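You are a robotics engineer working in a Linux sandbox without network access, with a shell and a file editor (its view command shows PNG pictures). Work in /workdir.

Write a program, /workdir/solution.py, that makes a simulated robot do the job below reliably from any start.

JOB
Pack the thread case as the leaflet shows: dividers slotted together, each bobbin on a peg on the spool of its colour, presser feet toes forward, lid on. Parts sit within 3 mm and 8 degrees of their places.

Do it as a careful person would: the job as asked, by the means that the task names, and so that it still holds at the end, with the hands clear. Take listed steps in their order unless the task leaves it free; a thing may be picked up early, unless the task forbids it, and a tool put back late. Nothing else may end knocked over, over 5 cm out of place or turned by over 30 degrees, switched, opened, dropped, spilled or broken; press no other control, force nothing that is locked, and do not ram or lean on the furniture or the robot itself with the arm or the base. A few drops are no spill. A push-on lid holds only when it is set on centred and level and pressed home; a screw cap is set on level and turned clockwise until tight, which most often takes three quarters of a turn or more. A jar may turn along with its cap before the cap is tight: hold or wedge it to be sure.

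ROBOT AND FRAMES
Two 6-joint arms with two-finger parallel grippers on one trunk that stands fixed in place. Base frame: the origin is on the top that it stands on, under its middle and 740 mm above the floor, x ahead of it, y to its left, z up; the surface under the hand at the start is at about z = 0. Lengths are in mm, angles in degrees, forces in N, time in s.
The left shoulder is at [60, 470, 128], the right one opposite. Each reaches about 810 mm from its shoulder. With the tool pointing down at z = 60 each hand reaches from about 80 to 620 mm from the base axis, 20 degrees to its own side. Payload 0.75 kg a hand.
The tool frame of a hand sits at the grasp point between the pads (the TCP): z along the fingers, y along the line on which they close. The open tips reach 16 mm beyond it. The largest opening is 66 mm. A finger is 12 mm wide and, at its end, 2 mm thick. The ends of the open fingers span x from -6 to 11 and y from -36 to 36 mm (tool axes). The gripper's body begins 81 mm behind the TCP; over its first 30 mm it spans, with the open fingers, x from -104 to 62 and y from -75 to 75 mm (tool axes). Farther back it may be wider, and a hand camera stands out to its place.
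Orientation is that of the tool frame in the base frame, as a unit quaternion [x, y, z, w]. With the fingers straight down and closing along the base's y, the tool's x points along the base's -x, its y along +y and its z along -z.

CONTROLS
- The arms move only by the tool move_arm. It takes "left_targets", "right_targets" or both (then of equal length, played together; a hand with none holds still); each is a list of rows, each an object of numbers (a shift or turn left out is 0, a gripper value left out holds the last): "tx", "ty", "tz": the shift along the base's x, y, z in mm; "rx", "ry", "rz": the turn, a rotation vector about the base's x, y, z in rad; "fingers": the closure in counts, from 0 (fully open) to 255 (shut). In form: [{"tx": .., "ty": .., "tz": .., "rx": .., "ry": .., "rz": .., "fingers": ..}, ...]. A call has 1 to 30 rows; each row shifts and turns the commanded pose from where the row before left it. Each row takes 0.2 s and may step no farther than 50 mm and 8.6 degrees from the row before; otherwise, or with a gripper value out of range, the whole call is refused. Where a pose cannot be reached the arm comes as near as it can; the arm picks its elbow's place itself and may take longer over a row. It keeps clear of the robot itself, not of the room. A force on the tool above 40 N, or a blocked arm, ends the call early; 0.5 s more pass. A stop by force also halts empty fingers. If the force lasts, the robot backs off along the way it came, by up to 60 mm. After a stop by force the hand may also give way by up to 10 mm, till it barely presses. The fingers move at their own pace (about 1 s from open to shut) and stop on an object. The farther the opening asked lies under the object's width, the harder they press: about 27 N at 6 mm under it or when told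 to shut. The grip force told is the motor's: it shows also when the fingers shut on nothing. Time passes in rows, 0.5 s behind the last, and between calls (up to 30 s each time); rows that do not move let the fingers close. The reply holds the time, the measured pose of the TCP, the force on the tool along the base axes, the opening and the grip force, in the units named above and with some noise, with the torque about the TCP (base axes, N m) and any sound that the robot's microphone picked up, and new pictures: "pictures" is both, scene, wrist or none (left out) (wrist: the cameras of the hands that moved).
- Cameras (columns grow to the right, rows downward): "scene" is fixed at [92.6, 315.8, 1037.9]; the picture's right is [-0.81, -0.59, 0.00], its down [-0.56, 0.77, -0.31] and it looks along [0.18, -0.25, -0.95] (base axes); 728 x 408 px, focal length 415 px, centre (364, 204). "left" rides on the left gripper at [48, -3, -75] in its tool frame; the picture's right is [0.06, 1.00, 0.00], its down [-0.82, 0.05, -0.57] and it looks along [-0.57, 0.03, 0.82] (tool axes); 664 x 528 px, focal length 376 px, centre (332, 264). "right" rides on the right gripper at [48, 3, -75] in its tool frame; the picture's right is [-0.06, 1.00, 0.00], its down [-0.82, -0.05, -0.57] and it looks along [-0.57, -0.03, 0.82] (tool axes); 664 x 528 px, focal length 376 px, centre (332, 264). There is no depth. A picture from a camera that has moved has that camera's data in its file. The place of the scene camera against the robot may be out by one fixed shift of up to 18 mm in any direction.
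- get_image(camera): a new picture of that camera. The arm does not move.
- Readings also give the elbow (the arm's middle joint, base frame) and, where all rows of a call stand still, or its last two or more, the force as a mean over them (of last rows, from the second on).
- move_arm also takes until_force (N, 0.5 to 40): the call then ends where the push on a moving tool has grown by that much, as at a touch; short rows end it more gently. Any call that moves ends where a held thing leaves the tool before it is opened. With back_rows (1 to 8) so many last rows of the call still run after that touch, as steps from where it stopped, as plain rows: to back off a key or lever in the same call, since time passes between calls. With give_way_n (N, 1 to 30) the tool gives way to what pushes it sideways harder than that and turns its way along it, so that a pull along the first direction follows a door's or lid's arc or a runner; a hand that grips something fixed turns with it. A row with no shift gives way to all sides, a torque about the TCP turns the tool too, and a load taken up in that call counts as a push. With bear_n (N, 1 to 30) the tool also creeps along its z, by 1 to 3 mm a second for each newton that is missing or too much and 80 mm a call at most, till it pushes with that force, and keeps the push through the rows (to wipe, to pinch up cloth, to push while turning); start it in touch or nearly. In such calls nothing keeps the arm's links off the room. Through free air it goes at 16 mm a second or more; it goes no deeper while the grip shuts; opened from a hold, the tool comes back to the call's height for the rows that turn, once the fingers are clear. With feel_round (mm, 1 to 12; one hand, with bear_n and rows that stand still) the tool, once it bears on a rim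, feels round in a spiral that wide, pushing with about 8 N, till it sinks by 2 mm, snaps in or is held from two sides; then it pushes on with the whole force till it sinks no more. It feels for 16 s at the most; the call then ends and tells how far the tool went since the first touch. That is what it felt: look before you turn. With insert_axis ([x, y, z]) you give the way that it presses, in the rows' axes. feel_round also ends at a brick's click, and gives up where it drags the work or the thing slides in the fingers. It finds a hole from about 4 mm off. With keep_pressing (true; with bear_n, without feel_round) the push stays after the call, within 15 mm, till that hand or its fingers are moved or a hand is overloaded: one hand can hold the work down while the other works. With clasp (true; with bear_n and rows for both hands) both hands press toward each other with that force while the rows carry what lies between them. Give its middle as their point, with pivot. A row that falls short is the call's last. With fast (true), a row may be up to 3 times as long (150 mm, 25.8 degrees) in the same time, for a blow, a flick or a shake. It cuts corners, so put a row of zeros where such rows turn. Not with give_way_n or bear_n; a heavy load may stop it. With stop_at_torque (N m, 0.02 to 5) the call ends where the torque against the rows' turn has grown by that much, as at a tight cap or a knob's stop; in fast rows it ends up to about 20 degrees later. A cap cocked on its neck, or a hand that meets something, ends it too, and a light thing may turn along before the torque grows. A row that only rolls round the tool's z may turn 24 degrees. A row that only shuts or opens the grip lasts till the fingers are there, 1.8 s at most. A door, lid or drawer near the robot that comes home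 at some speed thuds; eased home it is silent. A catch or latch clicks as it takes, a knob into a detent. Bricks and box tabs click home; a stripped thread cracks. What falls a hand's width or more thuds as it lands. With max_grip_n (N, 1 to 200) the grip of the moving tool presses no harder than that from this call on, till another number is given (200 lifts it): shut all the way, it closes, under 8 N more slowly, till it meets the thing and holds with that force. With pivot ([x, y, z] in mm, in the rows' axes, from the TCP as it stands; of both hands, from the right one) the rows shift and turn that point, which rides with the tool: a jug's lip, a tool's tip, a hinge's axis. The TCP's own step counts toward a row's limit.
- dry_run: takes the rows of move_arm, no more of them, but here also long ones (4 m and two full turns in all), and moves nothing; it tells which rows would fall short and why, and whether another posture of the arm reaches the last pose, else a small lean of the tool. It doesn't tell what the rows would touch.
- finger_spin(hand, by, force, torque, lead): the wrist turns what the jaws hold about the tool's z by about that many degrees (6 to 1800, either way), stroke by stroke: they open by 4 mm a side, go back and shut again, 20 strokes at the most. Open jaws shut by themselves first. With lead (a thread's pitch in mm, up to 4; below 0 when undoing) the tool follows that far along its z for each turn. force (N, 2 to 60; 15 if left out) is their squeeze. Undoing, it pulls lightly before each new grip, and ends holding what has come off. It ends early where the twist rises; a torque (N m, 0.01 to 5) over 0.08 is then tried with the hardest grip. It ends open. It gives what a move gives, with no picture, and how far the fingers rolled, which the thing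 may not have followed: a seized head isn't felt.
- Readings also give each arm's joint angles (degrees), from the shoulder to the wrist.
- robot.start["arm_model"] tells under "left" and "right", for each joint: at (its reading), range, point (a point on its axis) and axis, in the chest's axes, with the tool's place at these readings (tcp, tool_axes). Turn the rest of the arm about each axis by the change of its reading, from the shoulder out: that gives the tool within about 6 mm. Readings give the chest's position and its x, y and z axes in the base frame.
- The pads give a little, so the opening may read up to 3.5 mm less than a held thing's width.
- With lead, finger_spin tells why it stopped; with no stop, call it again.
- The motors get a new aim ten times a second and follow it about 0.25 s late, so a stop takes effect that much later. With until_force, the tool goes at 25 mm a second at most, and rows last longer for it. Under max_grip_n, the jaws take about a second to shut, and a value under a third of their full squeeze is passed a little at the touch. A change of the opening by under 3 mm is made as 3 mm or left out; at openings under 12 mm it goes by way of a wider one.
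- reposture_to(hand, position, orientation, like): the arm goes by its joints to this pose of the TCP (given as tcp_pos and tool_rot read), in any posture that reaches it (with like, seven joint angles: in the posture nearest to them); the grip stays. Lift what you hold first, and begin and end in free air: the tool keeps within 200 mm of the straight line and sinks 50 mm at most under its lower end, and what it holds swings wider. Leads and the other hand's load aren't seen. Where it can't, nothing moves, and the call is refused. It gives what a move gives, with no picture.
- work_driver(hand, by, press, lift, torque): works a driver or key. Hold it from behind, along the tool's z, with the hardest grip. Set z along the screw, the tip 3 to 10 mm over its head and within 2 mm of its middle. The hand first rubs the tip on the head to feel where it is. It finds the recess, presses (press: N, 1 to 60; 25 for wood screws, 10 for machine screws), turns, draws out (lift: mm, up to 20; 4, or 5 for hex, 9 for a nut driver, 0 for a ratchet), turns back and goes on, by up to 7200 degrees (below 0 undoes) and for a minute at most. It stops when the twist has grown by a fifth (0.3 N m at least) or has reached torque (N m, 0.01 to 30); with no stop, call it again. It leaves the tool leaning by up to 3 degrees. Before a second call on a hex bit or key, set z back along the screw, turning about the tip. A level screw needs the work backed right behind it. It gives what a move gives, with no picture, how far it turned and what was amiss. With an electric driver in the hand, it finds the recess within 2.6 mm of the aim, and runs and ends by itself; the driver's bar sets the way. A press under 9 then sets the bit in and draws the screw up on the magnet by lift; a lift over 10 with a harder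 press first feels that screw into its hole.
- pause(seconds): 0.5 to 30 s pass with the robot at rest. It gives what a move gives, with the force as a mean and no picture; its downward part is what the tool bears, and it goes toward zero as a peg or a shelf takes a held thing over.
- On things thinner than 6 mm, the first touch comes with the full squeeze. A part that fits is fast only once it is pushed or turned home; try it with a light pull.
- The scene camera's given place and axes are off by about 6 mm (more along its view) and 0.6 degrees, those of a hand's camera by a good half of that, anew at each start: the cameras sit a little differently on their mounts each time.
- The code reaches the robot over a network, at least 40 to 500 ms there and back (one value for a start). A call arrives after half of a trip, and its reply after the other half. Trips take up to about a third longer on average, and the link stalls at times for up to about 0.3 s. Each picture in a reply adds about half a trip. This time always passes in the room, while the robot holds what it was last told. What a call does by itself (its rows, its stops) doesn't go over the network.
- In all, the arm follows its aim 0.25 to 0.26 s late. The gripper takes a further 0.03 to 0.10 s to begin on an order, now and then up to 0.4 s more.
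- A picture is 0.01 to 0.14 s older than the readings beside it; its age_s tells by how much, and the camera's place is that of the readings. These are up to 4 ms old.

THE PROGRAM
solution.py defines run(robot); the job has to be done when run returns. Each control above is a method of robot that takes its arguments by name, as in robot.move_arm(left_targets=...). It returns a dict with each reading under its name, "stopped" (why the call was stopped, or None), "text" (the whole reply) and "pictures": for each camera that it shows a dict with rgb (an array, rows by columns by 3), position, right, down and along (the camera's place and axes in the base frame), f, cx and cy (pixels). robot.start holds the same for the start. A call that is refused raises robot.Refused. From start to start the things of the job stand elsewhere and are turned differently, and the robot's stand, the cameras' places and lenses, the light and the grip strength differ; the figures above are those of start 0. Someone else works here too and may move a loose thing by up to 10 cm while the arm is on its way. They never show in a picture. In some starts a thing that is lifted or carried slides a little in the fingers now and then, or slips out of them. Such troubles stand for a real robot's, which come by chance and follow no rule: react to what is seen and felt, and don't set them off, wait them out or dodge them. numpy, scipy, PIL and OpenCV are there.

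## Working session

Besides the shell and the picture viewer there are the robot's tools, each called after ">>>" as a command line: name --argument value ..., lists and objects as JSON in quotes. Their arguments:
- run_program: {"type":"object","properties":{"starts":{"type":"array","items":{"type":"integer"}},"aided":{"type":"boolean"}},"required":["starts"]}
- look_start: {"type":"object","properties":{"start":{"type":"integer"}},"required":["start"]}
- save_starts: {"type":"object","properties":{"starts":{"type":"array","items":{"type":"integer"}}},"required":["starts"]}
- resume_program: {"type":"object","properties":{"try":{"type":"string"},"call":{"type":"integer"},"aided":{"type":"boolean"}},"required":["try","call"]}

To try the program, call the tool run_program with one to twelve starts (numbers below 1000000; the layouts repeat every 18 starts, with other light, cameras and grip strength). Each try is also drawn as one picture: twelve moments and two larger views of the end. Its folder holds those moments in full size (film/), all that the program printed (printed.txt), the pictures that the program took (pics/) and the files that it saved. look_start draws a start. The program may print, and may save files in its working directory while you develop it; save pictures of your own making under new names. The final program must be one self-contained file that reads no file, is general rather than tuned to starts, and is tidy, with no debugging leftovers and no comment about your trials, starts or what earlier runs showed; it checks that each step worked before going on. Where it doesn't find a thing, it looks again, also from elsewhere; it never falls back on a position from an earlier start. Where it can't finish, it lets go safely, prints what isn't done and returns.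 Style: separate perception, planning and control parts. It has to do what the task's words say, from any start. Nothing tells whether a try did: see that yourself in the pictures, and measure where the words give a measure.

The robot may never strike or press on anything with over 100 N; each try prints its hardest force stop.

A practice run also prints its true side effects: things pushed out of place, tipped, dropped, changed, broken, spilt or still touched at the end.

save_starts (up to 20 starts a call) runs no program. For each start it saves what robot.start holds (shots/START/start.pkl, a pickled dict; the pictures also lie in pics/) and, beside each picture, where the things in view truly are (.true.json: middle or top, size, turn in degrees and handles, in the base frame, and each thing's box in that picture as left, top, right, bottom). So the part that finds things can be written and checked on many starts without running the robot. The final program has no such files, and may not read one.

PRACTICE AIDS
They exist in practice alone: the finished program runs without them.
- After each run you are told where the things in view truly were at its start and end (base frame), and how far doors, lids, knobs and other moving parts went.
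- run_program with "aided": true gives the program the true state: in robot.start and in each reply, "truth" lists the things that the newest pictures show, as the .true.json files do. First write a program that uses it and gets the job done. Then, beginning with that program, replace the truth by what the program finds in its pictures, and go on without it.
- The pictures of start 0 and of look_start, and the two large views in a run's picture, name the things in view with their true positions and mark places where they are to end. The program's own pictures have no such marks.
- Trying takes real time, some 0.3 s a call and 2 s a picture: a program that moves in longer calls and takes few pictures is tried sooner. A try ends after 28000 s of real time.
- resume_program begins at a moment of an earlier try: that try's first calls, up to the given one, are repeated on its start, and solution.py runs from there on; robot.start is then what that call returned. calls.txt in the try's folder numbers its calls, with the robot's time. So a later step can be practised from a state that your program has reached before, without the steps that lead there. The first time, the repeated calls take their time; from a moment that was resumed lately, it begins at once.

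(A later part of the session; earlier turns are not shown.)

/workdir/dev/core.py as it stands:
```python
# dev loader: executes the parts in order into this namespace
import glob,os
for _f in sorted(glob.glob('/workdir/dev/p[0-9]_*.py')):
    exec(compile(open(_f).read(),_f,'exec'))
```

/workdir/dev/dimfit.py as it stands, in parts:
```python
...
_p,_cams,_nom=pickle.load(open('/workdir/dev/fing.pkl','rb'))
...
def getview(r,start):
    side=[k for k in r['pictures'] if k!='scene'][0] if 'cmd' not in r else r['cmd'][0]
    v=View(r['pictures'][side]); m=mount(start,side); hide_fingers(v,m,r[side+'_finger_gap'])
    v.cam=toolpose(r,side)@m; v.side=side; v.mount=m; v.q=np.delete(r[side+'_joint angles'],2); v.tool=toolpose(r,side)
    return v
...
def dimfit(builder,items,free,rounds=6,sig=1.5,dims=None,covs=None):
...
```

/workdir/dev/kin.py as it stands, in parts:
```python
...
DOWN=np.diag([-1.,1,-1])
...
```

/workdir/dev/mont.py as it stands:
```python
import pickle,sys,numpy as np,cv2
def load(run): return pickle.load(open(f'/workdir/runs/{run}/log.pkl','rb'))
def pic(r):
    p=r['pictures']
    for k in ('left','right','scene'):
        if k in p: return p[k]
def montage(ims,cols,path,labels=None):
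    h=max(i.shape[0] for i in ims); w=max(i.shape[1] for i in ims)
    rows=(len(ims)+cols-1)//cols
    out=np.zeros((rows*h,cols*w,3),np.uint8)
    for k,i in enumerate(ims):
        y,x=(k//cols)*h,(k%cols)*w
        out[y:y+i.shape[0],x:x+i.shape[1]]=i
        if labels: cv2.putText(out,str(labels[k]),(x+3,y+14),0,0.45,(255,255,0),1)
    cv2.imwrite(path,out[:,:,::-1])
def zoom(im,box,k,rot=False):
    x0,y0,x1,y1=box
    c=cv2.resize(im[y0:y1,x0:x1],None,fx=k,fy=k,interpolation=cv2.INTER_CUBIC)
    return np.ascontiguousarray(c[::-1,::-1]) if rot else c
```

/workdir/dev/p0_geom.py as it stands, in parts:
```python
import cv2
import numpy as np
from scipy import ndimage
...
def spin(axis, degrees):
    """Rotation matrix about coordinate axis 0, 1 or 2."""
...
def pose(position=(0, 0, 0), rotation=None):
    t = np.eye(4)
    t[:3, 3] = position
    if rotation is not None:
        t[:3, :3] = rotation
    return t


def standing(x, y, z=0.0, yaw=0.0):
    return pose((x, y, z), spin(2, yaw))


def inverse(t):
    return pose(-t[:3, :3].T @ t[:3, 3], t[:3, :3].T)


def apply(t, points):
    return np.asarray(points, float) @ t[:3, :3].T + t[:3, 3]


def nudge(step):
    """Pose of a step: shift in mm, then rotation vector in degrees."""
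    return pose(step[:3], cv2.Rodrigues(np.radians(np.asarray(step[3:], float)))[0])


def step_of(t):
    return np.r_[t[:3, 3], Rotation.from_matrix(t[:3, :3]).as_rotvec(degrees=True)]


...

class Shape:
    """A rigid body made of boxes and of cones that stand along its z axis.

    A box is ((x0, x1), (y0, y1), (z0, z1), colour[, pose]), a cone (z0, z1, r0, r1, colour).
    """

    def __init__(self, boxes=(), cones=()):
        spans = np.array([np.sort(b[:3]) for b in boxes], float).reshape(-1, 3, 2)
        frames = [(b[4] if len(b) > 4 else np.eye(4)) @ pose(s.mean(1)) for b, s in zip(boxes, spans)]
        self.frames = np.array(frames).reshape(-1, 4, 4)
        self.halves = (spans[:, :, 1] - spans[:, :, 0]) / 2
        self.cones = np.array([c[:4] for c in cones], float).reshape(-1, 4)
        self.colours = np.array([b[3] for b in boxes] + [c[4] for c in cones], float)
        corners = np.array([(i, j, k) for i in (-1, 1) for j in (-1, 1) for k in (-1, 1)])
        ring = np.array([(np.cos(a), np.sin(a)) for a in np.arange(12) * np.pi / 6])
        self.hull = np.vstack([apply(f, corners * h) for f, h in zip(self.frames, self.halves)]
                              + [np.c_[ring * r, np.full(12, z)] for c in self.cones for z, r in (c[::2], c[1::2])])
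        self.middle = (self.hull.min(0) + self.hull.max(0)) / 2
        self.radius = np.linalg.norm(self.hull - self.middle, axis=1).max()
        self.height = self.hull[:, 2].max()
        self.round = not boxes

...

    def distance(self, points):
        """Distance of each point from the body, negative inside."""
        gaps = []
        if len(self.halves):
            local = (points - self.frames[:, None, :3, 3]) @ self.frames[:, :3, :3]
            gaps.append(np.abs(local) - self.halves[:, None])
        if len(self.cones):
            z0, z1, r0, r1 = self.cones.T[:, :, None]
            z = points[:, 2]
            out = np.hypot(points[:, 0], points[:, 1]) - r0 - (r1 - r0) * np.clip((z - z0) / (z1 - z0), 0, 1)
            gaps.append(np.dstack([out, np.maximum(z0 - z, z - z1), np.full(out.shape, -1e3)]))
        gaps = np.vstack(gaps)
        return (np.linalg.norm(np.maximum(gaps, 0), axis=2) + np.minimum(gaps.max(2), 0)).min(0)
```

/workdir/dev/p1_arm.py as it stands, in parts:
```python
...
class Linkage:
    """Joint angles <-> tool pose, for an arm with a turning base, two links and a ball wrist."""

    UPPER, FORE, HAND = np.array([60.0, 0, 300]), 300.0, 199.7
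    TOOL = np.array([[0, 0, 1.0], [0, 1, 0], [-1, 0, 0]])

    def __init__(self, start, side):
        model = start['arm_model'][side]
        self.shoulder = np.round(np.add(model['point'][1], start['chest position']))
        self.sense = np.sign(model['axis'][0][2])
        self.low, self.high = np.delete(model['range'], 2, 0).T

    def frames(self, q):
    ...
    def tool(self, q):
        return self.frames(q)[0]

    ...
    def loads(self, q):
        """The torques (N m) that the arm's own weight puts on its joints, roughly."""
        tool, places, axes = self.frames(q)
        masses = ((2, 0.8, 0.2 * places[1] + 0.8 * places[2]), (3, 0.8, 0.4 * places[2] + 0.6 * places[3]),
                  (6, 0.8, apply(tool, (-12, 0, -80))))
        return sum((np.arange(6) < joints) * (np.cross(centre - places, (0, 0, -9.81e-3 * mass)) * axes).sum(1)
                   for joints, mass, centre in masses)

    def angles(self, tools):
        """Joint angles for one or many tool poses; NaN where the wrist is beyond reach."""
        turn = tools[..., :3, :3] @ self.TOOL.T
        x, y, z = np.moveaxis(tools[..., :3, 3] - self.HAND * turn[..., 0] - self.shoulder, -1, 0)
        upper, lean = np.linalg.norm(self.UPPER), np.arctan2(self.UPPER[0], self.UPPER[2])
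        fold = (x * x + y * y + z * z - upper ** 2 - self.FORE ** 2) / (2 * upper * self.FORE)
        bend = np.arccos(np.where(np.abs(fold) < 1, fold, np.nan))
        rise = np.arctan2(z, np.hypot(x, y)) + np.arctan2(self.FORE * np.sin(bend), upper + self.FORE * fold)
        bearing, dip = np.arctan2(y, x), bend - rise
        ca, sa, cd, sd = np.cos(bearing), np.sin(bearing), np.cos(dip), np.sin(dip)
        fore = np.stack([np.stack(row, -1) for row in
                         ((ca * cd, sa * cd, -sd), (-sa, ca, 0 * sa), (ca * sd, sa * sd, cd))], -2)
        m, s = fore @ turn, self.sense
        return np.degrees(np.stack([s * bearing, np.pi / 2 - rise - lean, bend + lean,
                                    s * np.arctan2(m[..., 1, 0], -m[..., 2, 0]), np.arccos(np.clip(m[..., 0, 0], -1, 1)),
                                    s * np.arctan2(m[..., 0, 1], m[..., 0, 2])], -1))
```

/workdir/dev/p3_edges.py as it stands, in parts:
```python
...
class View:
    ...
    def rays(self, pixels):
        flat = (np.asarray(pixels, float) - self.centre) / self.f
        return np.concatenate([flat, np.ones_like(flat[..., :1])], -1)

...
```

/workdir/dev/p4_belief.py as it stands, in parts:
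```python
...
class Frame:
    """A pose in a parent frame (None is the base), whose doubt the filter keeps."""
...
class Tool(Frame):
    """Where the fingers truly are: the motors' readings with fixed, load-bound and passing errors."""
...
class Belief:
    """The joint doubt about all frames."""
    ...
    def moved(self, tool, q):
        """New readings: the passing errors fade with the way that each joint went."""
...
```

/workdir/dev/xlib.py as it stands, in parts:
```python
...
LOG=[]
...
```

View /workdir/v/a.png

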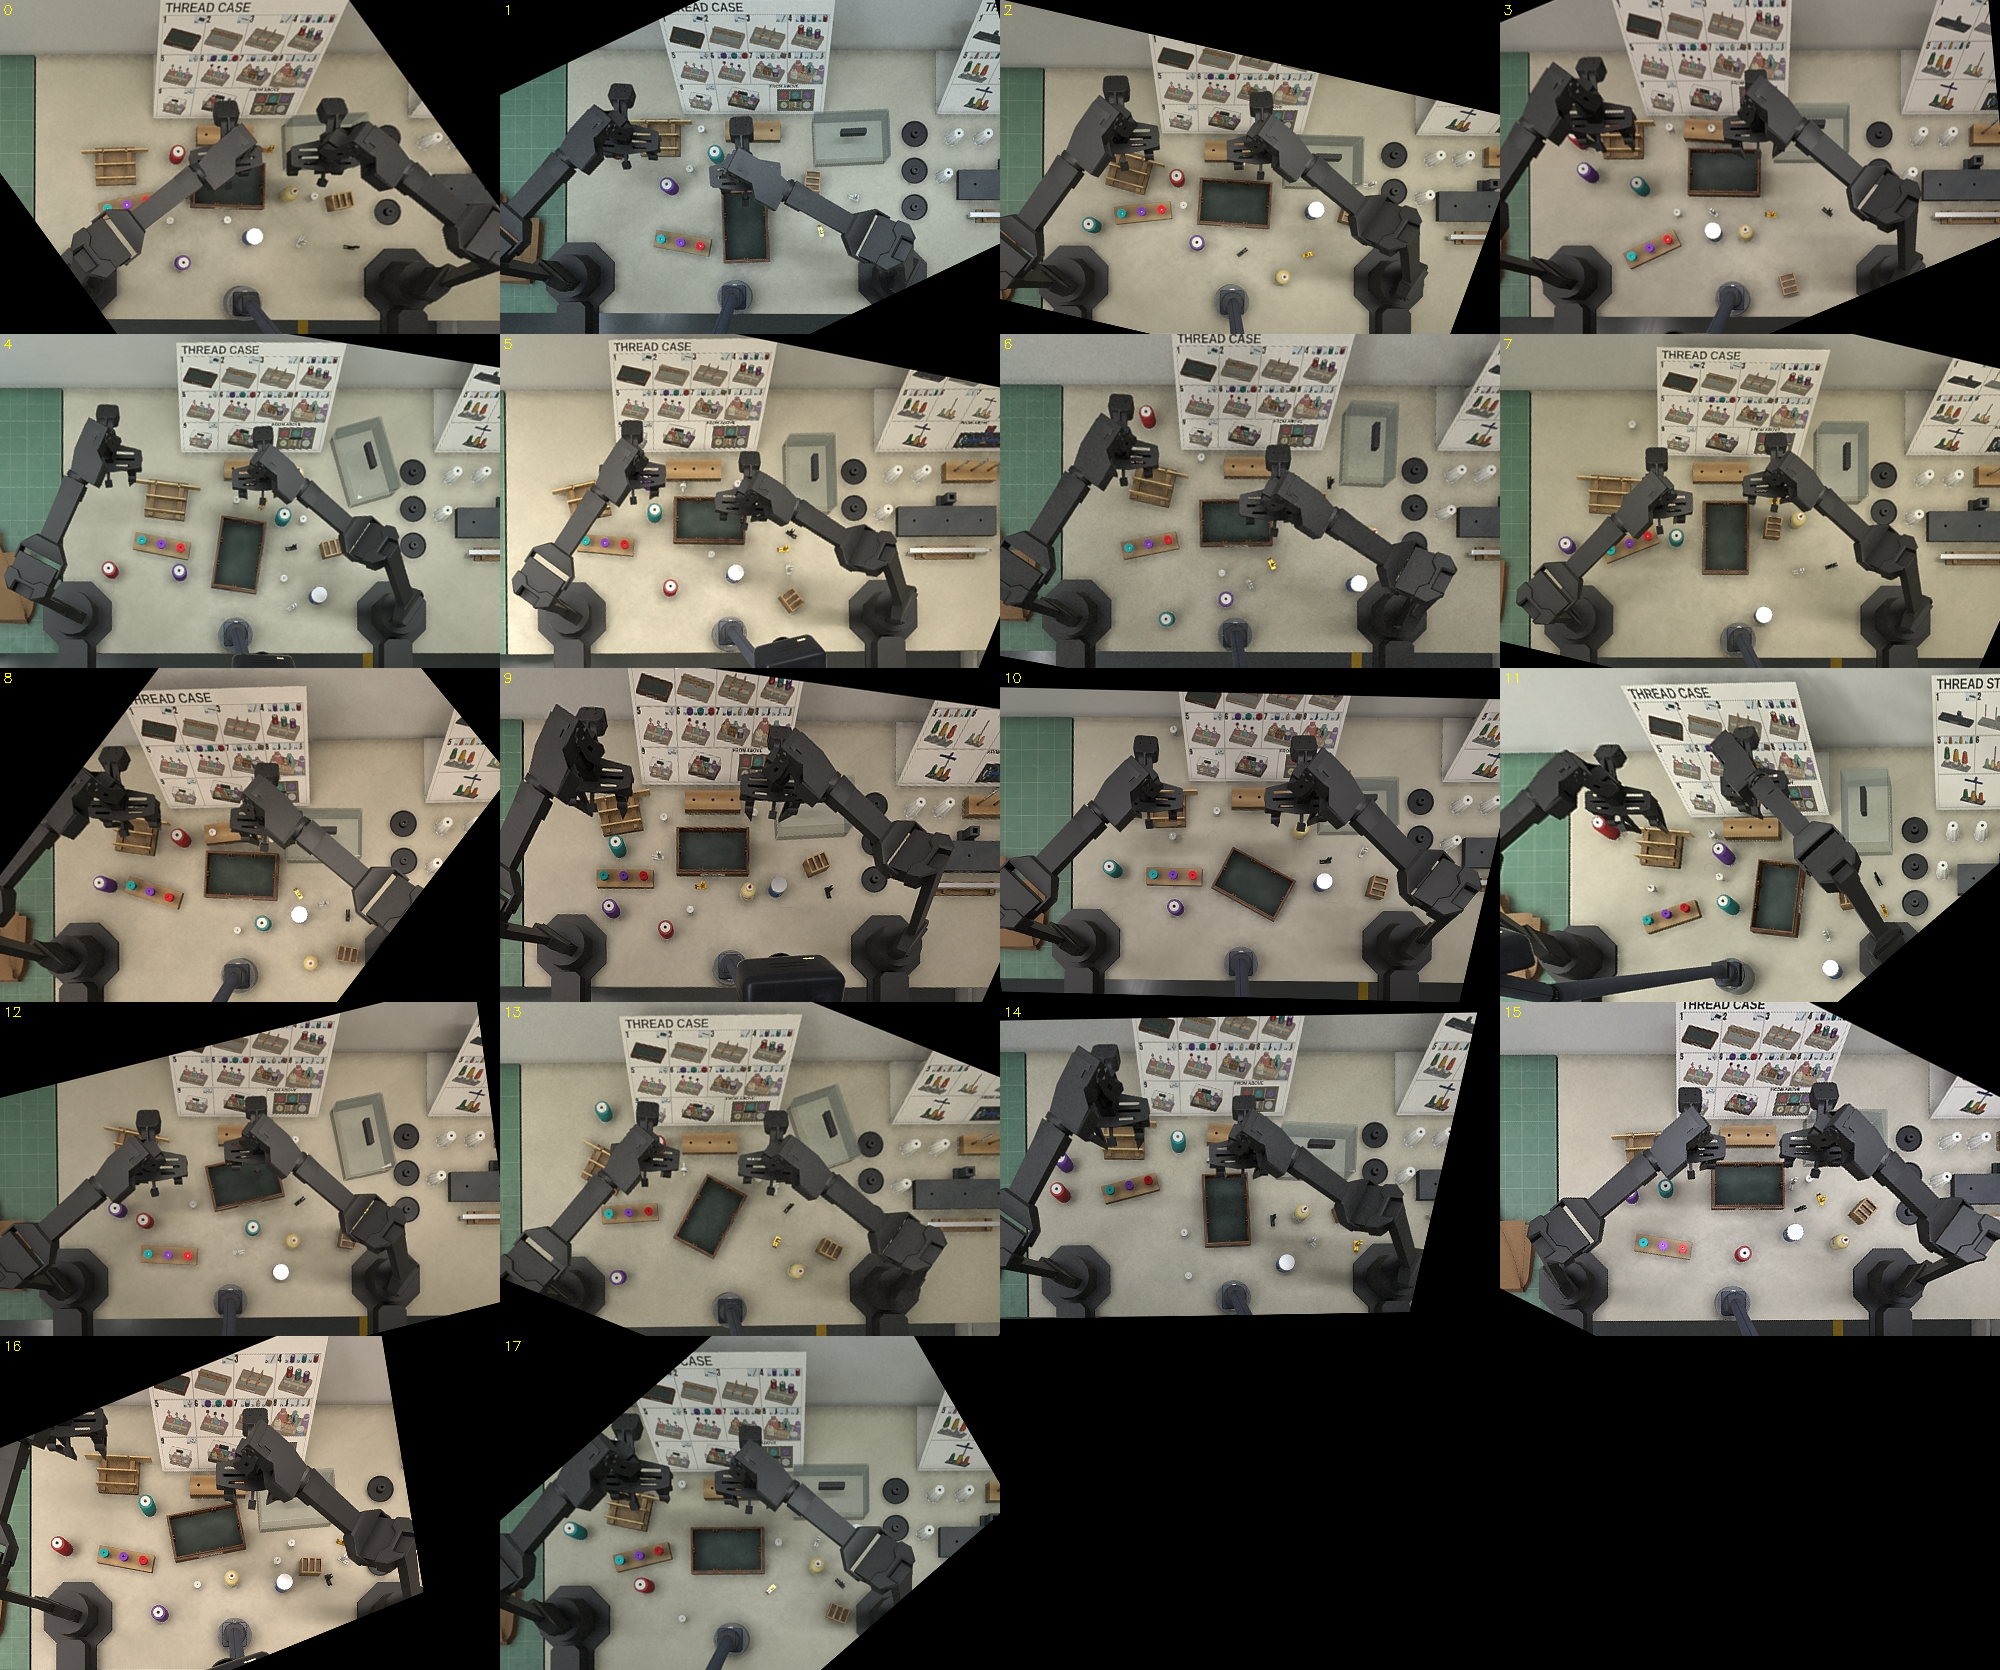

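```bash
cd /workdir/dev && cat > /tmp/m2.py <<'E'
import sys; sys.path.insert(0,'/workdir/dev')
from dimfit import *
L=load('004_start0'); st=pickle.load(open('/workdir/shots/0/start.pkl','rb')); OFF=dict(left=np.array([.3,0,-.55,.08,-1.46,4.2]),right=np.array([.9,.8,-.7,-.56,-2,-.82]))
def ray(i,u,v_):
    v=getview(L[i],0); cam=Linkage(st,v.side).tool(v.q+OFF[v.side])@pose((4,-1,0))@v.mount
    return cam[:3,3],cam[:3,:3]@v.rays([663-u,527-v_])
def onz(i,u,v,z):
    o,d=ray(i,u,v); return o+d*(z-o[2])/d[2]
def above(i,u,v,p):
    o,d=ray(i,u,v); s=((p-o)[:2]@d[:2])/(d[:2]@d[:2]); return o+s*d
a=onz(44,172,437,-2); b=onz(44,474,407,-2); print(a,b,np.linalg.norm(a-b)); print(above(44,128,384,a),above(44,497,344,b))
def tri(A,B):
    (o1,d1),(o2,d2)=ray(*A),ray(*B); s=np.linalg.lstsq(np.c_[d1,-d2],o2-o1,rcond=None)[0]; return o1+s[0]*d1,o2+s[1]*d2
print('handle',tri((44,253,260),(26,917-664,58)),tri((44,361,251),(26,1017-664,53)),tri((44,256,290),(26,920-664,93)))
# bobbin strip, picture 18 and 13
print('bobbin strip',onz(18,139,896-528,1),onz(18,517,881-528,1),above(18,133,880-528,onz(18,139,896-528,1)))
print([onz(13,u,v,15) for u,v in ((236,447),(520,422),(541,522))])
print('peg strip',[onz(47,u-664,v-1056,25) for u,v in ((856,1244),(864,1234),(998,1246),(985,1262),(888,1241),(926,1245),(965,1249))],onz(47,986-664,1284-1056,-1))
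# droop
from kin import *
for run,start in (('006_start0',0),('006_start4',4)):
    M=load(run); st=pickle.load(open(f'/workdir/shots/{start}/start.pkl','rb'))
    for side in ('left','right'):
        link=Linkage(st,side); R0=Rotation.from_quat(st[side+'_tool_rot']).as_matrix(); X=[];Y=[];prev=None
        for r in M:
            if r['cmd'][0]!=side: continue
            _,p,R=r['cmd']; T=pose(p,R@R0.T@DOWN); qc=link.angles(T); q=np.delete(r[side+'_joint angles'],2)
            if prev is not None and r['tag']=='cal':
                back=link.angles(pose(p*.9+.1*prev[0],(Rotation.from_matrix(prev[1]@R.T)**.1).as_matrix()@T[:3,:3])); s=np.sign(qc-back)
                X.append(np.c_[np.ones(6),link.loads(q),-s,-s*np.abs(link.loads(q))]); Y.append(q-qc)
            prev=(p,R)
        X=np.array(X);Y=np.array(Y); print(run,side)
        for j in range(6):
            k=[0,2] if j==0 else [0,1,2]
            c=np.linalg.lstsq(X[:,j][:,k],Y[:,j],rcond=None)[0]; print('  j',j+1,c,'res',(Y[:,j]-X[:,j][:,k]@c).std().round(2),'load',X[:,j,1].mean().round(2),X[:,j,1].std().round(2))
E
python /tmp/m2.py
```

```text
[ 399.82 -128.53   -2.  ] [ 412.66 -339.93   -2.  ] 211.78576938176042
[ 399.18 -127.93   70.98] [ 414.8  -337.07   72.15]
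handle (array([ 469.92, -192.57,   95.54]), array([ 468.66, -189.52,   95.12])) (array([ 473.86, -262.58,   96.  ]), array([ 473.78, -262.16,   95.87])) (array([ 464.96, -191.19,   72.51]), array([ 464.34, -189.72,   72.34]))
bobbin strip [252.01 412.32   1.  ] [286.78 245.93   1.  ] [252.55 411.8   12.29]
[array([302.43, 421.07,  15.  ]), array([337.38, 258.8 ,  15.  ]), array([287.91, 248.31,  15.  ])]
peg strip [array([460.91, 126.05,  25.  ]), array([496.38, 150.92,  25.  ]), array([511.8 , -33.11,  25.  ]), array([463.38, -46.1 ,  25.  ]), array([483.65,  97.96,  25.  ]), array([487.  ,  44.29,  25.  ]), array([490.41,  -5.27,  25.  ])] [470.18 -41.26  -1.  ]
006_start0 left
  j 1 [-0.05  0.19] res 0.14 load 0.0 0.0
  j 2 [-2.42  0.49  0.74] res 0.31 load 7.86 1.01
  j 3 [-13.89   3.24   0.38] res 0.6 load 3.78 0.14
  j 4 [-0.01  0.7   0.12] res 0.18 load 0.03 0.22
  j 5 [ 1.95 -0.79  0.13] res 0.34 load 0.05 0.13
  j 6 [-0.48  9.32  0.4 ] res 0.51 load 0.0 0.02
006_start0 right
  j 1 [0.06 0.18] res 0.2 load 0.0 0.0
  j 2 [-3.61  0.68  0.52] res 0.87 load 8.01 1.12
  j 3 [-28.52   6.74  -0.06] res 1.72 load 3.84 0.16
  j 4 [0.08 1.1  0.11] res 0.21 load -0.08 0.23
  j 5 [ 2.47  0.01 -0.08] res 1.0 load 0.14 0.15
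  j 6 [-0.43 12.75  0.53] res 0.51 load 0.01 0.02
006_start4 left
  j 1 [-0.05  0.12] res 0.11 load 0.0 0.0
  j 2 [-1.26  0.33  0.64] res 0.34 load 7.92 1.13
  j 3 [-11.73   2.89   0.51] res 0.42 load 3.75 0.15
  j 4 [0.   0.41 0.18] res 0.22 load -0.02 0.21
  j 5 [ 1.36 -0.89  0.12] res 0.33 load 0.03 0.13
  j 6 [-0.33  1.68  0.39] res 0.36 load -0.0 0.02
006_start4 right
  j 1 [-0.08  0.19] res 0.16 load 0.0 0.0
  j 2 [-1.82  0.41  0.57] res 0.4 load 7.12 1.45
  j 3 [-13.86   3.24   0.4 ] res 0.81 load 3.72 0.19
  j 4 [-0.04  0.37  0.12] res 0.3 load -0.09 0.22
  j 5 [ 2.27 -0.71  0.12] res 0.48 load 0.01 0.19
  j 6 [-0.61  7.18  0.48] res 0.59 load 0.01 0.02
```

```bash
cd /workdir/dev
python - <<'E'
s=open('p0_geom.py').read()
old=s[s.index("        corners = np.array([(i, j, k)"):s.index("        self.middle =")]
new='''        corners = np.array([(i, j, k) for i in (-1, 1) for j in (-1, 1) for k in (-1, 1)])
        ring = np.array([(np.cos(a), np.sin(a)) for a in np.arange(16) * np.pi / 8])
        self.solids = [apply(f, corners * h) for f, h in zip(self.frames, self.halves)]
        self.solids += [np.vstack([np.c_[ring * r, np.full(16, z)] for z, r in (c[::2], c[1::2])]) for c in self.cones]
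        self.hull = np.vstack(self.solids)
'''
s=s.replace(old,new)
s=s[:s.index("\n    def distance(self, points):")]
s=s.replace('''class Shape:''','''def lattice(spans, spacing):
    """Points all over the surface of a box ((x0, x1), (y0, y1), (z0, z1))."""
    spans = np.sort(spans)
    ticks = [np.linspace(a, b, int(np.ceil((b - a) / spacing)) + 1) for a, b in spans]
    points = np.stack(np.meshgrid(*ticks), -1).reshape(-1, 3)
    return points[((points == spans[:, 0]) | (points == spans[:, 1])).any(1)]


class Shape:''')
s=s.replace('''def inverse(t):''','''def raised(t, height):
    return pose((0, 0, height)) @ t


def inverse(t):''')
open('p0_geom.py','w').write(s)
E
cat > p2_parts.py <<'E'


# ============================================================================
# The parts of the kit (mm; each frame has its origin under the part's middle)
# ============================================================================

TABLE = (165, 158, 138)
WHITE, SILVER, BLACK, GOLD = (205, 203, 195), (170, 170, 165), (35, 35, 35), (190, 140, 20)
RED, TEAL, PURPLE = (150, 30, 35), (20, 115, 110), (95, 40, 130)
YELLOW, BLUE, GLASS = (205, 190, 120), (30, 65, 125), (135, 140, 125)
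BEECH, OAK, WALNUT, FELT = (170, 138, 90), (140, 108, 70), (78, 50, 32), (52, 60, 54)

FLOOR, LEDGE, BAY, ROW, WALL = 7.0, 22.0, 67.0, 31.0, 33.5


def darker(colour, share):
    return tuple(np.multiply(colour, share))


def case_shape(hx=107.5, hy=68.5, ledge=22, lx=103.5, ly=64.5, top=29.5, ix=99.5, iy=60.5, floor=7, rib_top=28.5, rib_out=4.8,
               gap=2.9, rib=3.1, bay=33.5, py=0, pl=36, p0=4, p1=20):
    boxes = [((-ix, ix), (-iy, iy), (0, floor), FELT), ((-pl, pl), (-hy - 0.5, -hy), (p0, p1), WHITE)]
    for s in (-1, 1):
        for x, y, z in ((hx, hy, (0, ledge)), (lx, ly, (ledge, top))):
            boxes += [((-x, x), (s * iy, s * y), z, WALNUT), ((s * ix, s * x), (-iy, iy), z, WALNUT)]
        for side in (-1, 1):
            span = np.array([side * gap, side * (gap + rib)])
            boxes.append(((s * ix, s * (ix - rib_out)), span + py, (floor, rib_top), WALNUT))
            boxes += [(span + x, (s * iy, s * (iy - rib_out)), (floor, rib_top), WALNUT) for x in (-bay, bay)]
    return Shape(boxes)


def lid_shape(hx=107.5, hy=68.5, top=74, bx=36, by=8, bz=98):
    return Shape([((-hx, hx), (-hy, hy), (0, top), GLASS), ((-bx, bx), (-by, by), (top, bz), BLACK)])


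def rack_shape():
    spans = ((-54, -42.6), (-37.4, -2.6), (2.6, 37.4), (42.6, 54))
    return Shape([((-60, 60), (-56, 56), (0, 10), darker(OAK, 0.85))]
                 + [((x - 6.8, x + 6.8), y, (10, 17.7), OAK) for x in (-42, 42) for y in spans])


def divider_shape(whole, notched, pieces):
    half = pieces[-1][1]
    return Shape([((-half, half), (-2, 2), whole, BEECH)] + [(x, (-2, 2), notched, BEECH) for x in pieces])


def spool_shape(colour):
    return Shape(cones=[(0, 2, 21.5, 21.5, darker(WHITE, 0.7)), (2, 51, 21, 21, colour), (51, 56, 21, 17.6, colour),
                        (56, 57.95, 13.7, 13.7, WHITE), (57.95, 58, 4.6, 4.6, darker(WHITE, 0.45))])


def peg_shape():
    return Shape(cones=[(0, 2.5, 2.6, 3.5, WHITE), (2.5, 16.1, 3.5, 3.5, WHITE), (16.1, 24.3, 10.5, 10.5, WHITE),
                        (24.3, 36, 2.6, 2.6, WHITE), (36, 38, 2.6, 1.6, WHITE)])


def bobbin_shape(colour):
    return Shape(cones=[(0, 1, 12.5, 12.5, colour), (1, 10, 11.2, 11.2, colour), (10, 10.95, 12.5, 12.5, colour),
                        (10.95, 11, 3, 3, darker(colour, 0.25))])


def oil_shape(r=21, z1=44, r2=18, z2=51, r3=10, z3=55, rc=9, zc=63, rn=4.2, rt=2):
    return Shape(cones=[(0, z1, r, r, YELLOW), (z1, z2, r, r2, YELLOW), (z2, z3, r2, r3, YELLOW), (z3, zc, rc, rc, WHITE),
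                        (zc, 78, rn, rt, RED)])


def tin_shape(r=22.5, z1=36, rl=23, z2=44, rt=22, z3=45):
    return Shape(cones=[(0, z1, r, r, BLUE), (z1, z2, rl, rl, SILVER), (z2, z3, rl, rt, SILVER)])


def block_shape():
    boxes = [((-29.5, 29.5), (-23, 23), (0, 28.2), OAK), ((-26, 26), (-19, 19), (28.2, 28.3), darker(OAK, 0.55))]
    for s in (-1, 1):
        boxes.append(((-29.5, 29.5), (s * 18.9, s * 23), (28.2, 38), OAK))
        boxes += [((s * a, s * b), (-18.9, 18.9), (28.2, 38), OAK) for a, b in ((6.9, 12.1), (25.9, 29.5))]
    return Shape(boxes)


def foot_shape(colour):
    """The toes point along -y."""
    boxes = [((-6, 6), (-1, 18), (0, 3.8), colour), ((-3.85, 3.85), (0, 10.8), (3.8, 23.5), colour)]
    boxes += [((-3.85, 3.85), y, (23.5, 38), colour) for y in ((0, 3.2), (7.6, 10.8))]
    for x in ((-6, -1.1), (1.1, 6)):
        boxes += [(x, (-11, -1), (0, 3.8), colour), (x, (-8, 0), (0, 3.8), colour, pose((0, -11, 0), spin(0, -28)))]
    return Shape(boxes)


class Grip:
    """Where the pads press on a part, along which of its axes they close, and how wide it is there."""

    def __init__(self, point, axis, width, cost=0.0):
        self.point, self.axis, self.width, self.cost = np.array(point, float), axis, width, cost


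class Kind:
    """A sort of part: its shape, its symmetry, the ways it can lie and the ways to hold it."""

    def __init__(self, shape, folds=1, tumbles=(), grips=(), force=15.0, depth=0.0):
        self.shape, self.grips, self.force, self.depth = shape, grips, force, depth
        self.turns = np.array([standing(0, 0, 0, yaw) for yaw in np.arange(0, 360, 15 if shape.round else 360 / folds)])
        self.rests = [np.eye(4)]
        for axis, angle in tumbles:
            turn = spin(axis, angle)
            self.rests.append(pose(np.r_[-(turn @ shape.middle)[:2], -(shape.hull @ turn[2]).min()], turn))
        self.skin = lattice(np.c_[shape.hull.min(0), shape.hull.max(0)], 15) if shape.radius > 50 else shape.hull


def divider_kind(shape, offsets):
    grips = [Grip((s * x, 0, 14), 1, 4, x / 40) for x in offsets for s in ((-1, 1) if x else (1,))]
    return Kind(shape, 2, [(0, 90), (0, 180)], grips, force=25, depth=24)


def spool_kind(colour):
    return Kind(spool_shape(colour), 1, [(1, 90), (1, 180)], [Grip((0, 0, 38), 1, 42), Grip((0, 0, 46), 1, 42, 0.6)], depth=24)


def bobbin_kind(colour):
    return Kind(bobbin_shape(colour), 1, [(1, 90)], [Grip((0, 0, 4), 1, 25), Grip((0, 0, 6.5), 1, 25, 0.5)], depth=14)


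def foot_kind(colour):
    grips = [Grip((0, 5.4, z), axis, width, cost) for z, cost in ((20, 0), (27, 0.3), (33, 0.8))
             for axis, width in ((0, 7.7), (1, 10.8))]
    return Kind(foot_shape(colour), 1, [(1, 93), (1, -93), (0, -101), (0, 119)], grips, depth=10)


CASE = Kind(case_shape())
RACK = Kind(rack_shape(), 2)
BOBBIN_STRIP = Kind(Shape([((-85, 85), (-26, 26), (0, 12), BEECH)]), 2)
PEG_STRIP = Kind(Shape([((-88, 88), (-25, 25), (0, 26), BEECH)]), 2)
LONG_DIVIDER = divider_kind(divider_shape((0, 11.5), (11.5, 24), ((-98.5, -36.1), (-30.9, 30.9), (36.1, 98.5))), (0, 18, 55, 78))
SHORT_DIVIDER = divider_kind(divider_shape((12.5, 24), (0, 12.5), ((-59.5, -2.6), (2.6, 59.5))), (16, 25, 42))
SPOOLS = {'red': spool_kind(RED), 'teal': spool_kind(TEAL), 'purple': spool_kind(PURPLE)}
BOBBINS = {'red': bobbin_kind(RED), 'teal': bobbin_kind(TEAL), 'purple': bobbin_kind(PURPLE)}
FEET = {'gold': foot_kind(GOLD), 'white': foot_kind(WHITE), 'black': foot_kind(BLACK)}
PEG = Kind(peg_shape(), 1, [(1, 66), (1, 90), (1, 120)], [Grip((0, 0, 22), 1, 21), Grip((0, 0, 24), 1, 21, 0.5)], depth=16)
OIL = Kind(oil_shape(), 1, [(1, 90)], [Grip((0, 0, 35), 1, 42), Grip((0, 0, 41), 1, 42, 0.6)], force=10, depth=24)
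TIN = Kind(tin_shape(), 1, [(1, 90), (1, 180)], [Grip((0, 0, 32), 1, 45), Grip((0, 0, 39), 1, 46, 0.6)], depth=24)
BLOCK = Kind(block_shape(), 2, [(0, 90), (1, 90), (0, 180)],
             [Grip((0, 0, 31), 1, 46), Grip((0, 0, 31), 0, 59, 0.4), Grip((0, 0, 34), 0, 59, 0.8)], force=20, depth=24)
LID = Kind(lid_shape(), 2, (), [Grip((0, 0, 83), 1, 16)], force=27, depth=68)
E
cat > p7_hand.py <<'E'


# ============================================================================
# Control: one arm with its gripper and camera
# ============================================================================

class Setback(Exception):
    """A step did not work out; the caller looks again and tries anew."""


class Hand:
    """Moves one arm by its joints, making up for their droop and friction."""

    WIDEST = 65.9
    PLAY = np.array([0.33, 0.2, 0.39, 0.17, 0.13, 0.28])
    PLAY_BY_LOAD = np.array([0, 0.07, 0, 0, 0, 0])
    DROOP_BY_LOAD = np.zeros(6)

    def __init__(self, robot, side, belief):
        self.robot, self.side, self.belief = robot, side, belief
        self.linkage = Linkage(robot.start, side)
        self.sign = 1 if side == 'left' else -1
        self.tool = belief.add(Tool(self.linkage, self.angles_in(robot.start)), Tool.DOUBT)
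        mount = pose((49, -2.7 * self.sign, -72.8), spin(0, -1.98 * self.sign) @ spin(1, -35.05) @ spin(2, 90 - 4.2 * self.sign))
        self.camera = belief.add(Frame(self.tool, mount), (3, 3, 5.5, 0.25, 0.25, 0.25))
        self.droop, self.aim, self.held = np.zeros(6), None, None
        self.read(robot.start)

    def angles_in(self, reply):
        """The joint angles, from the joints' and the tool's readings together."""
        told = pose(reply[self.side + '_tcp_pos'], Rotation.from_quat(reply[self.side + '_tool_rot']).as_matrix())
        q = np.delete(reply[self.side + '_joint angles'], 2)
        tool, slopes = self.linkage.tool(q), self.linkage.slopes(q)
        miss = np.r_[told[:3, 3] - tool[:3, 3], step_of(pose(rotation=told[:3, :3] @ tool[:3, :3].T))[3:]]
        return q + np.linalg.solve(slopes.T @ slopes + 6 * np.eye(6), slopes.T @ miss)

    def read(self, reply):
        self.belief.moved(self.tool, self.angles_in(reply))
        self.gap = reply[self.side + '_finger_gap']
        self.picture = (reply.get('pictures') or {}).get(self.side)

    def anchor(self):
        """Gives the arm a command that is known exactly, right where it stands."""
        self.aim = self.tool.q - self.droop_at(self.tool.q)
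        tool = self.linkage.tool(self.aim)
        self.read(self.robot.reposture_to(hand=self.side, position=tool[:3, 3].tolist(),
                                          orientation=Rotation.from_matrix(tool[:3, :3]).as_quat().tolist(),
                                          like=np.insert(self.tool.q, 2, 0).tolist()))

    def droop_at(self, q):
        return self.droop + self.DROOP_BY_LOAD * self.linkage.loads(q)

    def aim_for(self, q, lead):
        aim = q - self.droop_at(q) + lead * (self.PLAY + self.PLAY_BY_LOAD * np.abs(self.linkage.loads(q)))
        aim[2] = max(aim[2], Linkage.STRAIGHT + 5)
        return aim

    def rows_between(self, aims):
        tools = [self.linkage.tool(aim) for aim in aims]
        return np.array([np.r_[b[:3, 3] - a[:3, 3], Rotation.from_matrix(b[:3, :3] @ a[:3, :3].T).as_rotvec()]
                         for a, b in zip(tools, tools[1:])])

    def follow(self, path, gap=None, picture=False, free=True):
        """Goes through a list of joint readings. Only a free move teaches the arm its droop."""
        if self.aim is None:
            self.anchor()
        rows, last, lead = [], self.tool.q, np.zeros(6)
        for q in path:
            lead = np.clip(lead + (q - last) / 0.12, -1, 1)
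            start, end = self.aim_for(last, lead), self.aim_for(q, lead)
            for count in itertools.count(max(1, int(np.abs(q - last).max() / 9))):
                leg = self.rows_between([self.aim] + list(np.linspace(start, end, count + 1)[1:]))
                if np.linalg.norm(leg[:, :3], axis=1).max() < 45 and np.linalg.norm(leg[:, 3:], axis=1).max() < 0.145:
                    break
            rows += [dict(zip(('tx', 'ty', 'tz', 'rx', 'ry', 'rz'), row.tolist())) for row in leg]
            last, self.aim = q, end
        if gap is not None:
            rows[0]['fingers'] = self.counts(gap)
        self.send(rows + [{}], picture)
        if free:
            self.droop += (self.tool.q - last) * (0.25 + 0.6 * np.abs(lead))

    def send(self, rows, picture=False, **options):
        for first in range(0, len(rows), 30):
            wanted = 'wrist' if picture and first + 30 >= len(rows) else 'none'
            reply = self.robot.move_arm(**{self.side + '_targets': rows[first:first + 30]}, pictures=wanted, **options)
            self.read(reply)
            if reply['stopped'] or 'out of reach' in reply['text']:
                self.aim = None
                raise Setback(f'the {self.side} arm stopped: {reply["stopped"] or "out of reach"}')

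    def line(self, goal, spacing):
        """Joint readings along the straight way to a pose of the fingers."""
        start = self.tool.pose
        step = step_of(inverse(start) @ goal)
        count = int(max(np.linalg.norm(step[:3]), 4 * np.linalg.norm(step[3:])) / spacing) + 1
        path = [self.tool.angles(start @ nudge(step * share)) for share in np.arange(1, count + 1) / count]
        if not self.linkage.allows(np.array(path), 8).all():
            raise Setback(f'the {self.side} arm does not reach')
        return path

    def glide(self, goal, spacing=12, **options):
        self.follow(self.line(goal, spacing), **options)

    def counts(self, gap):
        return float(np.clip(255 * (1 - gap / self.WIDEST), 0, 255))

    def open(self, gap, picture=False):
        self.send([{'fingers': self.counts(gap)}, {}], picture)

    def shut(self, force, picture=False):
        self.send([{'fingers': 255}, {}], picture, max_grip_n=force)

    def snap(self):
        self.picture = self.robot.get_image(camera=self.side)['pictures'][self.side]
E
python - <<'E'
s=open('/workdir/dev/p0_geom.py').read()
s=s.replace("import cv2\n","import itertools\n\nimport cv2\n",1)
open('/workdir/dev/p0_geom.py','w').write(s)
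s=open('/workdir/dev/p1_arm.py').read()
s=s.replace("    TOOL = np.array","    STRAIGHT = 11.3\n    TOOL = np.array")
s=s.replace("    def angles(self, tools):",'''    def allows(self, q, bend):
        """Whether the joints are within their ranges, with the elbow bent by so much at least."""
        return ((q > self.low + 3) & (q < self.high - 3)).all(-1) & (q[..., 2] > self.STRAIGHT + bend)

    def angles(self, tools):''')
open('/workdir/dev/p1_arm.py','w').write(s)
E
python - <<'E'
import sys; sys.path.insert(0,'/workdir/dev')
from dimfit import *
import dimfit
for side,sg in (('left',1),('right',-1)):
    print(side,Rotation.from_matrix(dimfit._nom[side][:3,:3]).as_euler('XYZ',degrees=True))
st=pickle.load(open('/workdir/shots/0/start.pkl','rb')); print(st['arm_model']['left']['range'], [k for k in st])
E
```

```text
left [ -2.42 -35.03  85.77]
right [  2.4  -35.03  94.17]
[[-175.0, 175.0], [-104.0, 70.0], [0.0, 0.0], [2.0, 178.0], [-175.0, 175.0], [-105.0, 126.0], [-175.0, 175.0]] ['stopped', 'text', 'clock', 'left_tcp_pos', 'left_tool_rot', 'left_ft_force', 'left_wrist_torque', 'left_finger_gap', 'left_gripper_force', 'left_joint angles', 'left_elbow', 'right_tcp_pos', 'right_tool_rot', 'right_ft_force', 'right_wrist_torque', 'right_finger_gap', 'right_gripper_force', 'right_joint angles', 'right_elbow', 'chest position', 'chest axes', 'pictures', 'arm_model']
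```

```bash
cd /workdir/dev && sed -i 's/spin(0, -1.98 \* self.sign) @ spin(1, -35.05)/spin(0, -2.41 * self.sign) @ spin(1, -35.03)/' p7_hand.py && cat > build.py <<'E'
# usage: build.py [tail ...]  -> writes ../solution.py (parts + optional dev tails)
import glob,sys
src=''.join(open(f).read() for f in sorted(glob.glob('/workdir/dev/p[0-9]_*.py')))
for t in sys.argv[1:]: src+='\n\n'+open(f'/workdir/dev/{t}.py').read()
compile(src,'solution.py','exec')
open('/workdir/solution.py','w').write(src); print(len(src.splitlines()),'lines')
E
cat > x_survey.py <<'E'
import pickle,time
def heading(x,y,z,yaw=0,pitch=0): return pose((x,y,z),spin(2,yaw)@spin(1,180-pitch))
def run(robot):
    B=Belief(); H=[Hand(robot,s,B) for s in ('left','right')]; LOG=[]; MV=[]
    send0=Hand.send
    def go(h,T,pic=False,tag=''):
        q=h.tool.angles(T); q0=h.tool.q.copy(); t=time.time()
        h.follow([q],picture=pic); MV.append((h.side,q0,q,h.aim.copy(),h.tool.q.copy()))
        if pic: LOG.append(dict(side=h.side,q=h.tool.q,gap=h.gap,picture=h.picture,tag=tag))
        if len(MV)<9: print(h.side,np.round(h.tool.q-q,2),np.round(h.tool.pose[:3,3]-T[:3,3],1),round(time.time()-t,1))
    def park(h): go(h,heading(250,h.sign*560,280,h.sign*25))
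    for h in H:
        q=h.tool.q.copy(); h.anchor(); print('anchor',np.round(h.tool.q-q,2))
        go(h,raised(h.tool.pose,40)); park(h)
    r=robot.get_image(camera='scene'); LOG.append(dict(side='scene',picture=r['pictures']['scene'],truth=r.get('truth')))
    for h in H:
        y=250 if h.sign>0 else -215
        for x,pitch in ((85,0),(250,0),(415,0),(490,18)):
            go(h,heading(x,y,327,0,pitch),True,'survey')
        for T in (heading(400,h.sign*60,190,-h.sign*40,20),heading(300,0,170,h.sign*30),heading(200,h.sign*220,170,-h.sign*120),heading(380,h.sign*330,190,h.sign*70,0)):
            go(h,T); go(h,T); go(h,raised(T,-15),True,'near')
        go(h,heading(300,h.sign*400,280)); park(h)
    pickle.dump((robot.start,LOG,MV),open('log.pkl','wb'))
E
python build.py x_survey
```

```text
850 lines
```

>>> run_program --starts '[0]' --aided true

```text
start 0: the program ran to its end; ended at 87 s after 43 calls; force stops 0; side effects: none; picture: runs/007_start0/film.png
truly, at the start (base frame, mm): thread case middle [347.0, 40.0, 15.0], turned -92.0 degrees; long divider middle [446.0, 374.0, 22.0], turned -88.0 degrees; short divider middle [366.0, 372.0, 22.0], turned -88.0 degrees; short divider middle [406.0, 373.0, 22.0], turned -88.0 degrees; red spool middle [432.0, 192.0, 29.0], turned 88.0 degrees; bobbin peg middle [243.0, 43.0, 19.0], turned -1.0 degrees; red bobbin middle [299.0, 281.0, 30.0], turned -78.0 degrees; teal spool middle [328.0, 201.0, 29.0], turned -170.0 degrees; bobbin peg middle [313.0, -210.0, 19.0], turned 67.0 degrees; teal bobbin middle [275.0, 395.0, 30.0], turned -78.0 degrees; purple spool middle [117.0, 176.0, 29.0], turned -143.0 degrees; bobbin peg middle [241.0, 211.0, 19.0], turned -79.0 degrees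; purple bobbin middle [287.0, 338.0, 30.0], turned -78.0 degrees; foot block middle [298.0, -285.0, 19.0], turned -78.0 degrees; gold presser foot middle [455.0, -80.0, 19.0], turned 175.0 degrees; white presser foot middle [181.0, -178.0, 19.0], turned 65.0 degrees
truly, at the end (base frame, mm): thread case middle [347.0, 40.0, 15.0], turned -92.0 degrees; long divider middle [446.0, 374.0, 22.0], turned -88.0 degrees; short divider middle [366.0, 372.0, 22.0], turned -88.0 degrees; short divider middle [406.0, 373.0, 22.0], turned -88.0 degrees; red spool middle [432.0, 192.0, 29.0], turned 88.0 degrees; bobbin peg middle [243.0, 43.0, 19.0], turned -1.0 degrees; red bobbin middle [299.0, 281.0, 30.0], turned -78.0 degrees; teal spool middle [328.0, 201.0, 29.0], turned -170.0 degrees; bobbin peg middle [313.0, -210.0, 19.0], turned 67.0 degrees; teal bobbin middle [275.0, 395.0, 30.0], turned -78.0 degrees; purple spool middle [117.0, 176.0, 29.0], turned -143.0 degrees; bobbin peg middle [241.0, 211.0, 19.0], turned -79.0 degrees; purple bobbin middle [287.0, 338.0, 30.0], turned -78.0 degrees; foot block middle [298.0, -285.0, 19.0], turned -78.0 degrees; gold presser foot middle [455.0, -80.0, 19.0], turned 175.0 degrees; white presser foot middle [181.0, -178.0, 19.0], turned 65.0 degrees
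anchor [ 0.01  0.31  0.16  0.02 -0.06  0.  ]
left [ 0.03  0.89  1.03 -0.01 -0.18  0.  ] [ -0.4   0.2 -11.9] 0.5
left [ 0.42 -0.49 -0.34 -0.    0.23  0.16] [-0.5 -1.9  3.5] 1.9
anchor [ 0.05  0.45  0.08  0.02 -0.05  0.01]
right [-0.01  1.28  0.56 -0.01  0.06 -0.03] [  0.7   0.7 -13.2] 0.5
right [ 0.2  -0.7   0.04 -0.22 -0.05  0.05] [-1.6  0.8  2.4] 2.1
left [-0.43  0.18 -0.05  0.02 -0.02 -0.32] [ 1.7 -0.6 -0.4] 1.9
left [-0.13 -0.02  0.34  0.22 -0.1  -0.13] [-0.3  0.2 -1.5] 1.5
left [-0.16  0.84 -0.74 -0.1   0.4   0.04] [ 2.8  0.  -2.7] 1.4
left [ 0.26  0.32 -0.16  0.01  0.28 -0.1 ] [-0.8 -2.2 -2.1] 1.2
```

```bash
cd /workdir/dev && sed -i "s/        if len(MV)<9: print.*//; s/; print('anchor',np.round(h.tool.q-q,2))//" x_survey.py && python build.py x_survey
```

```text
850 lines
```

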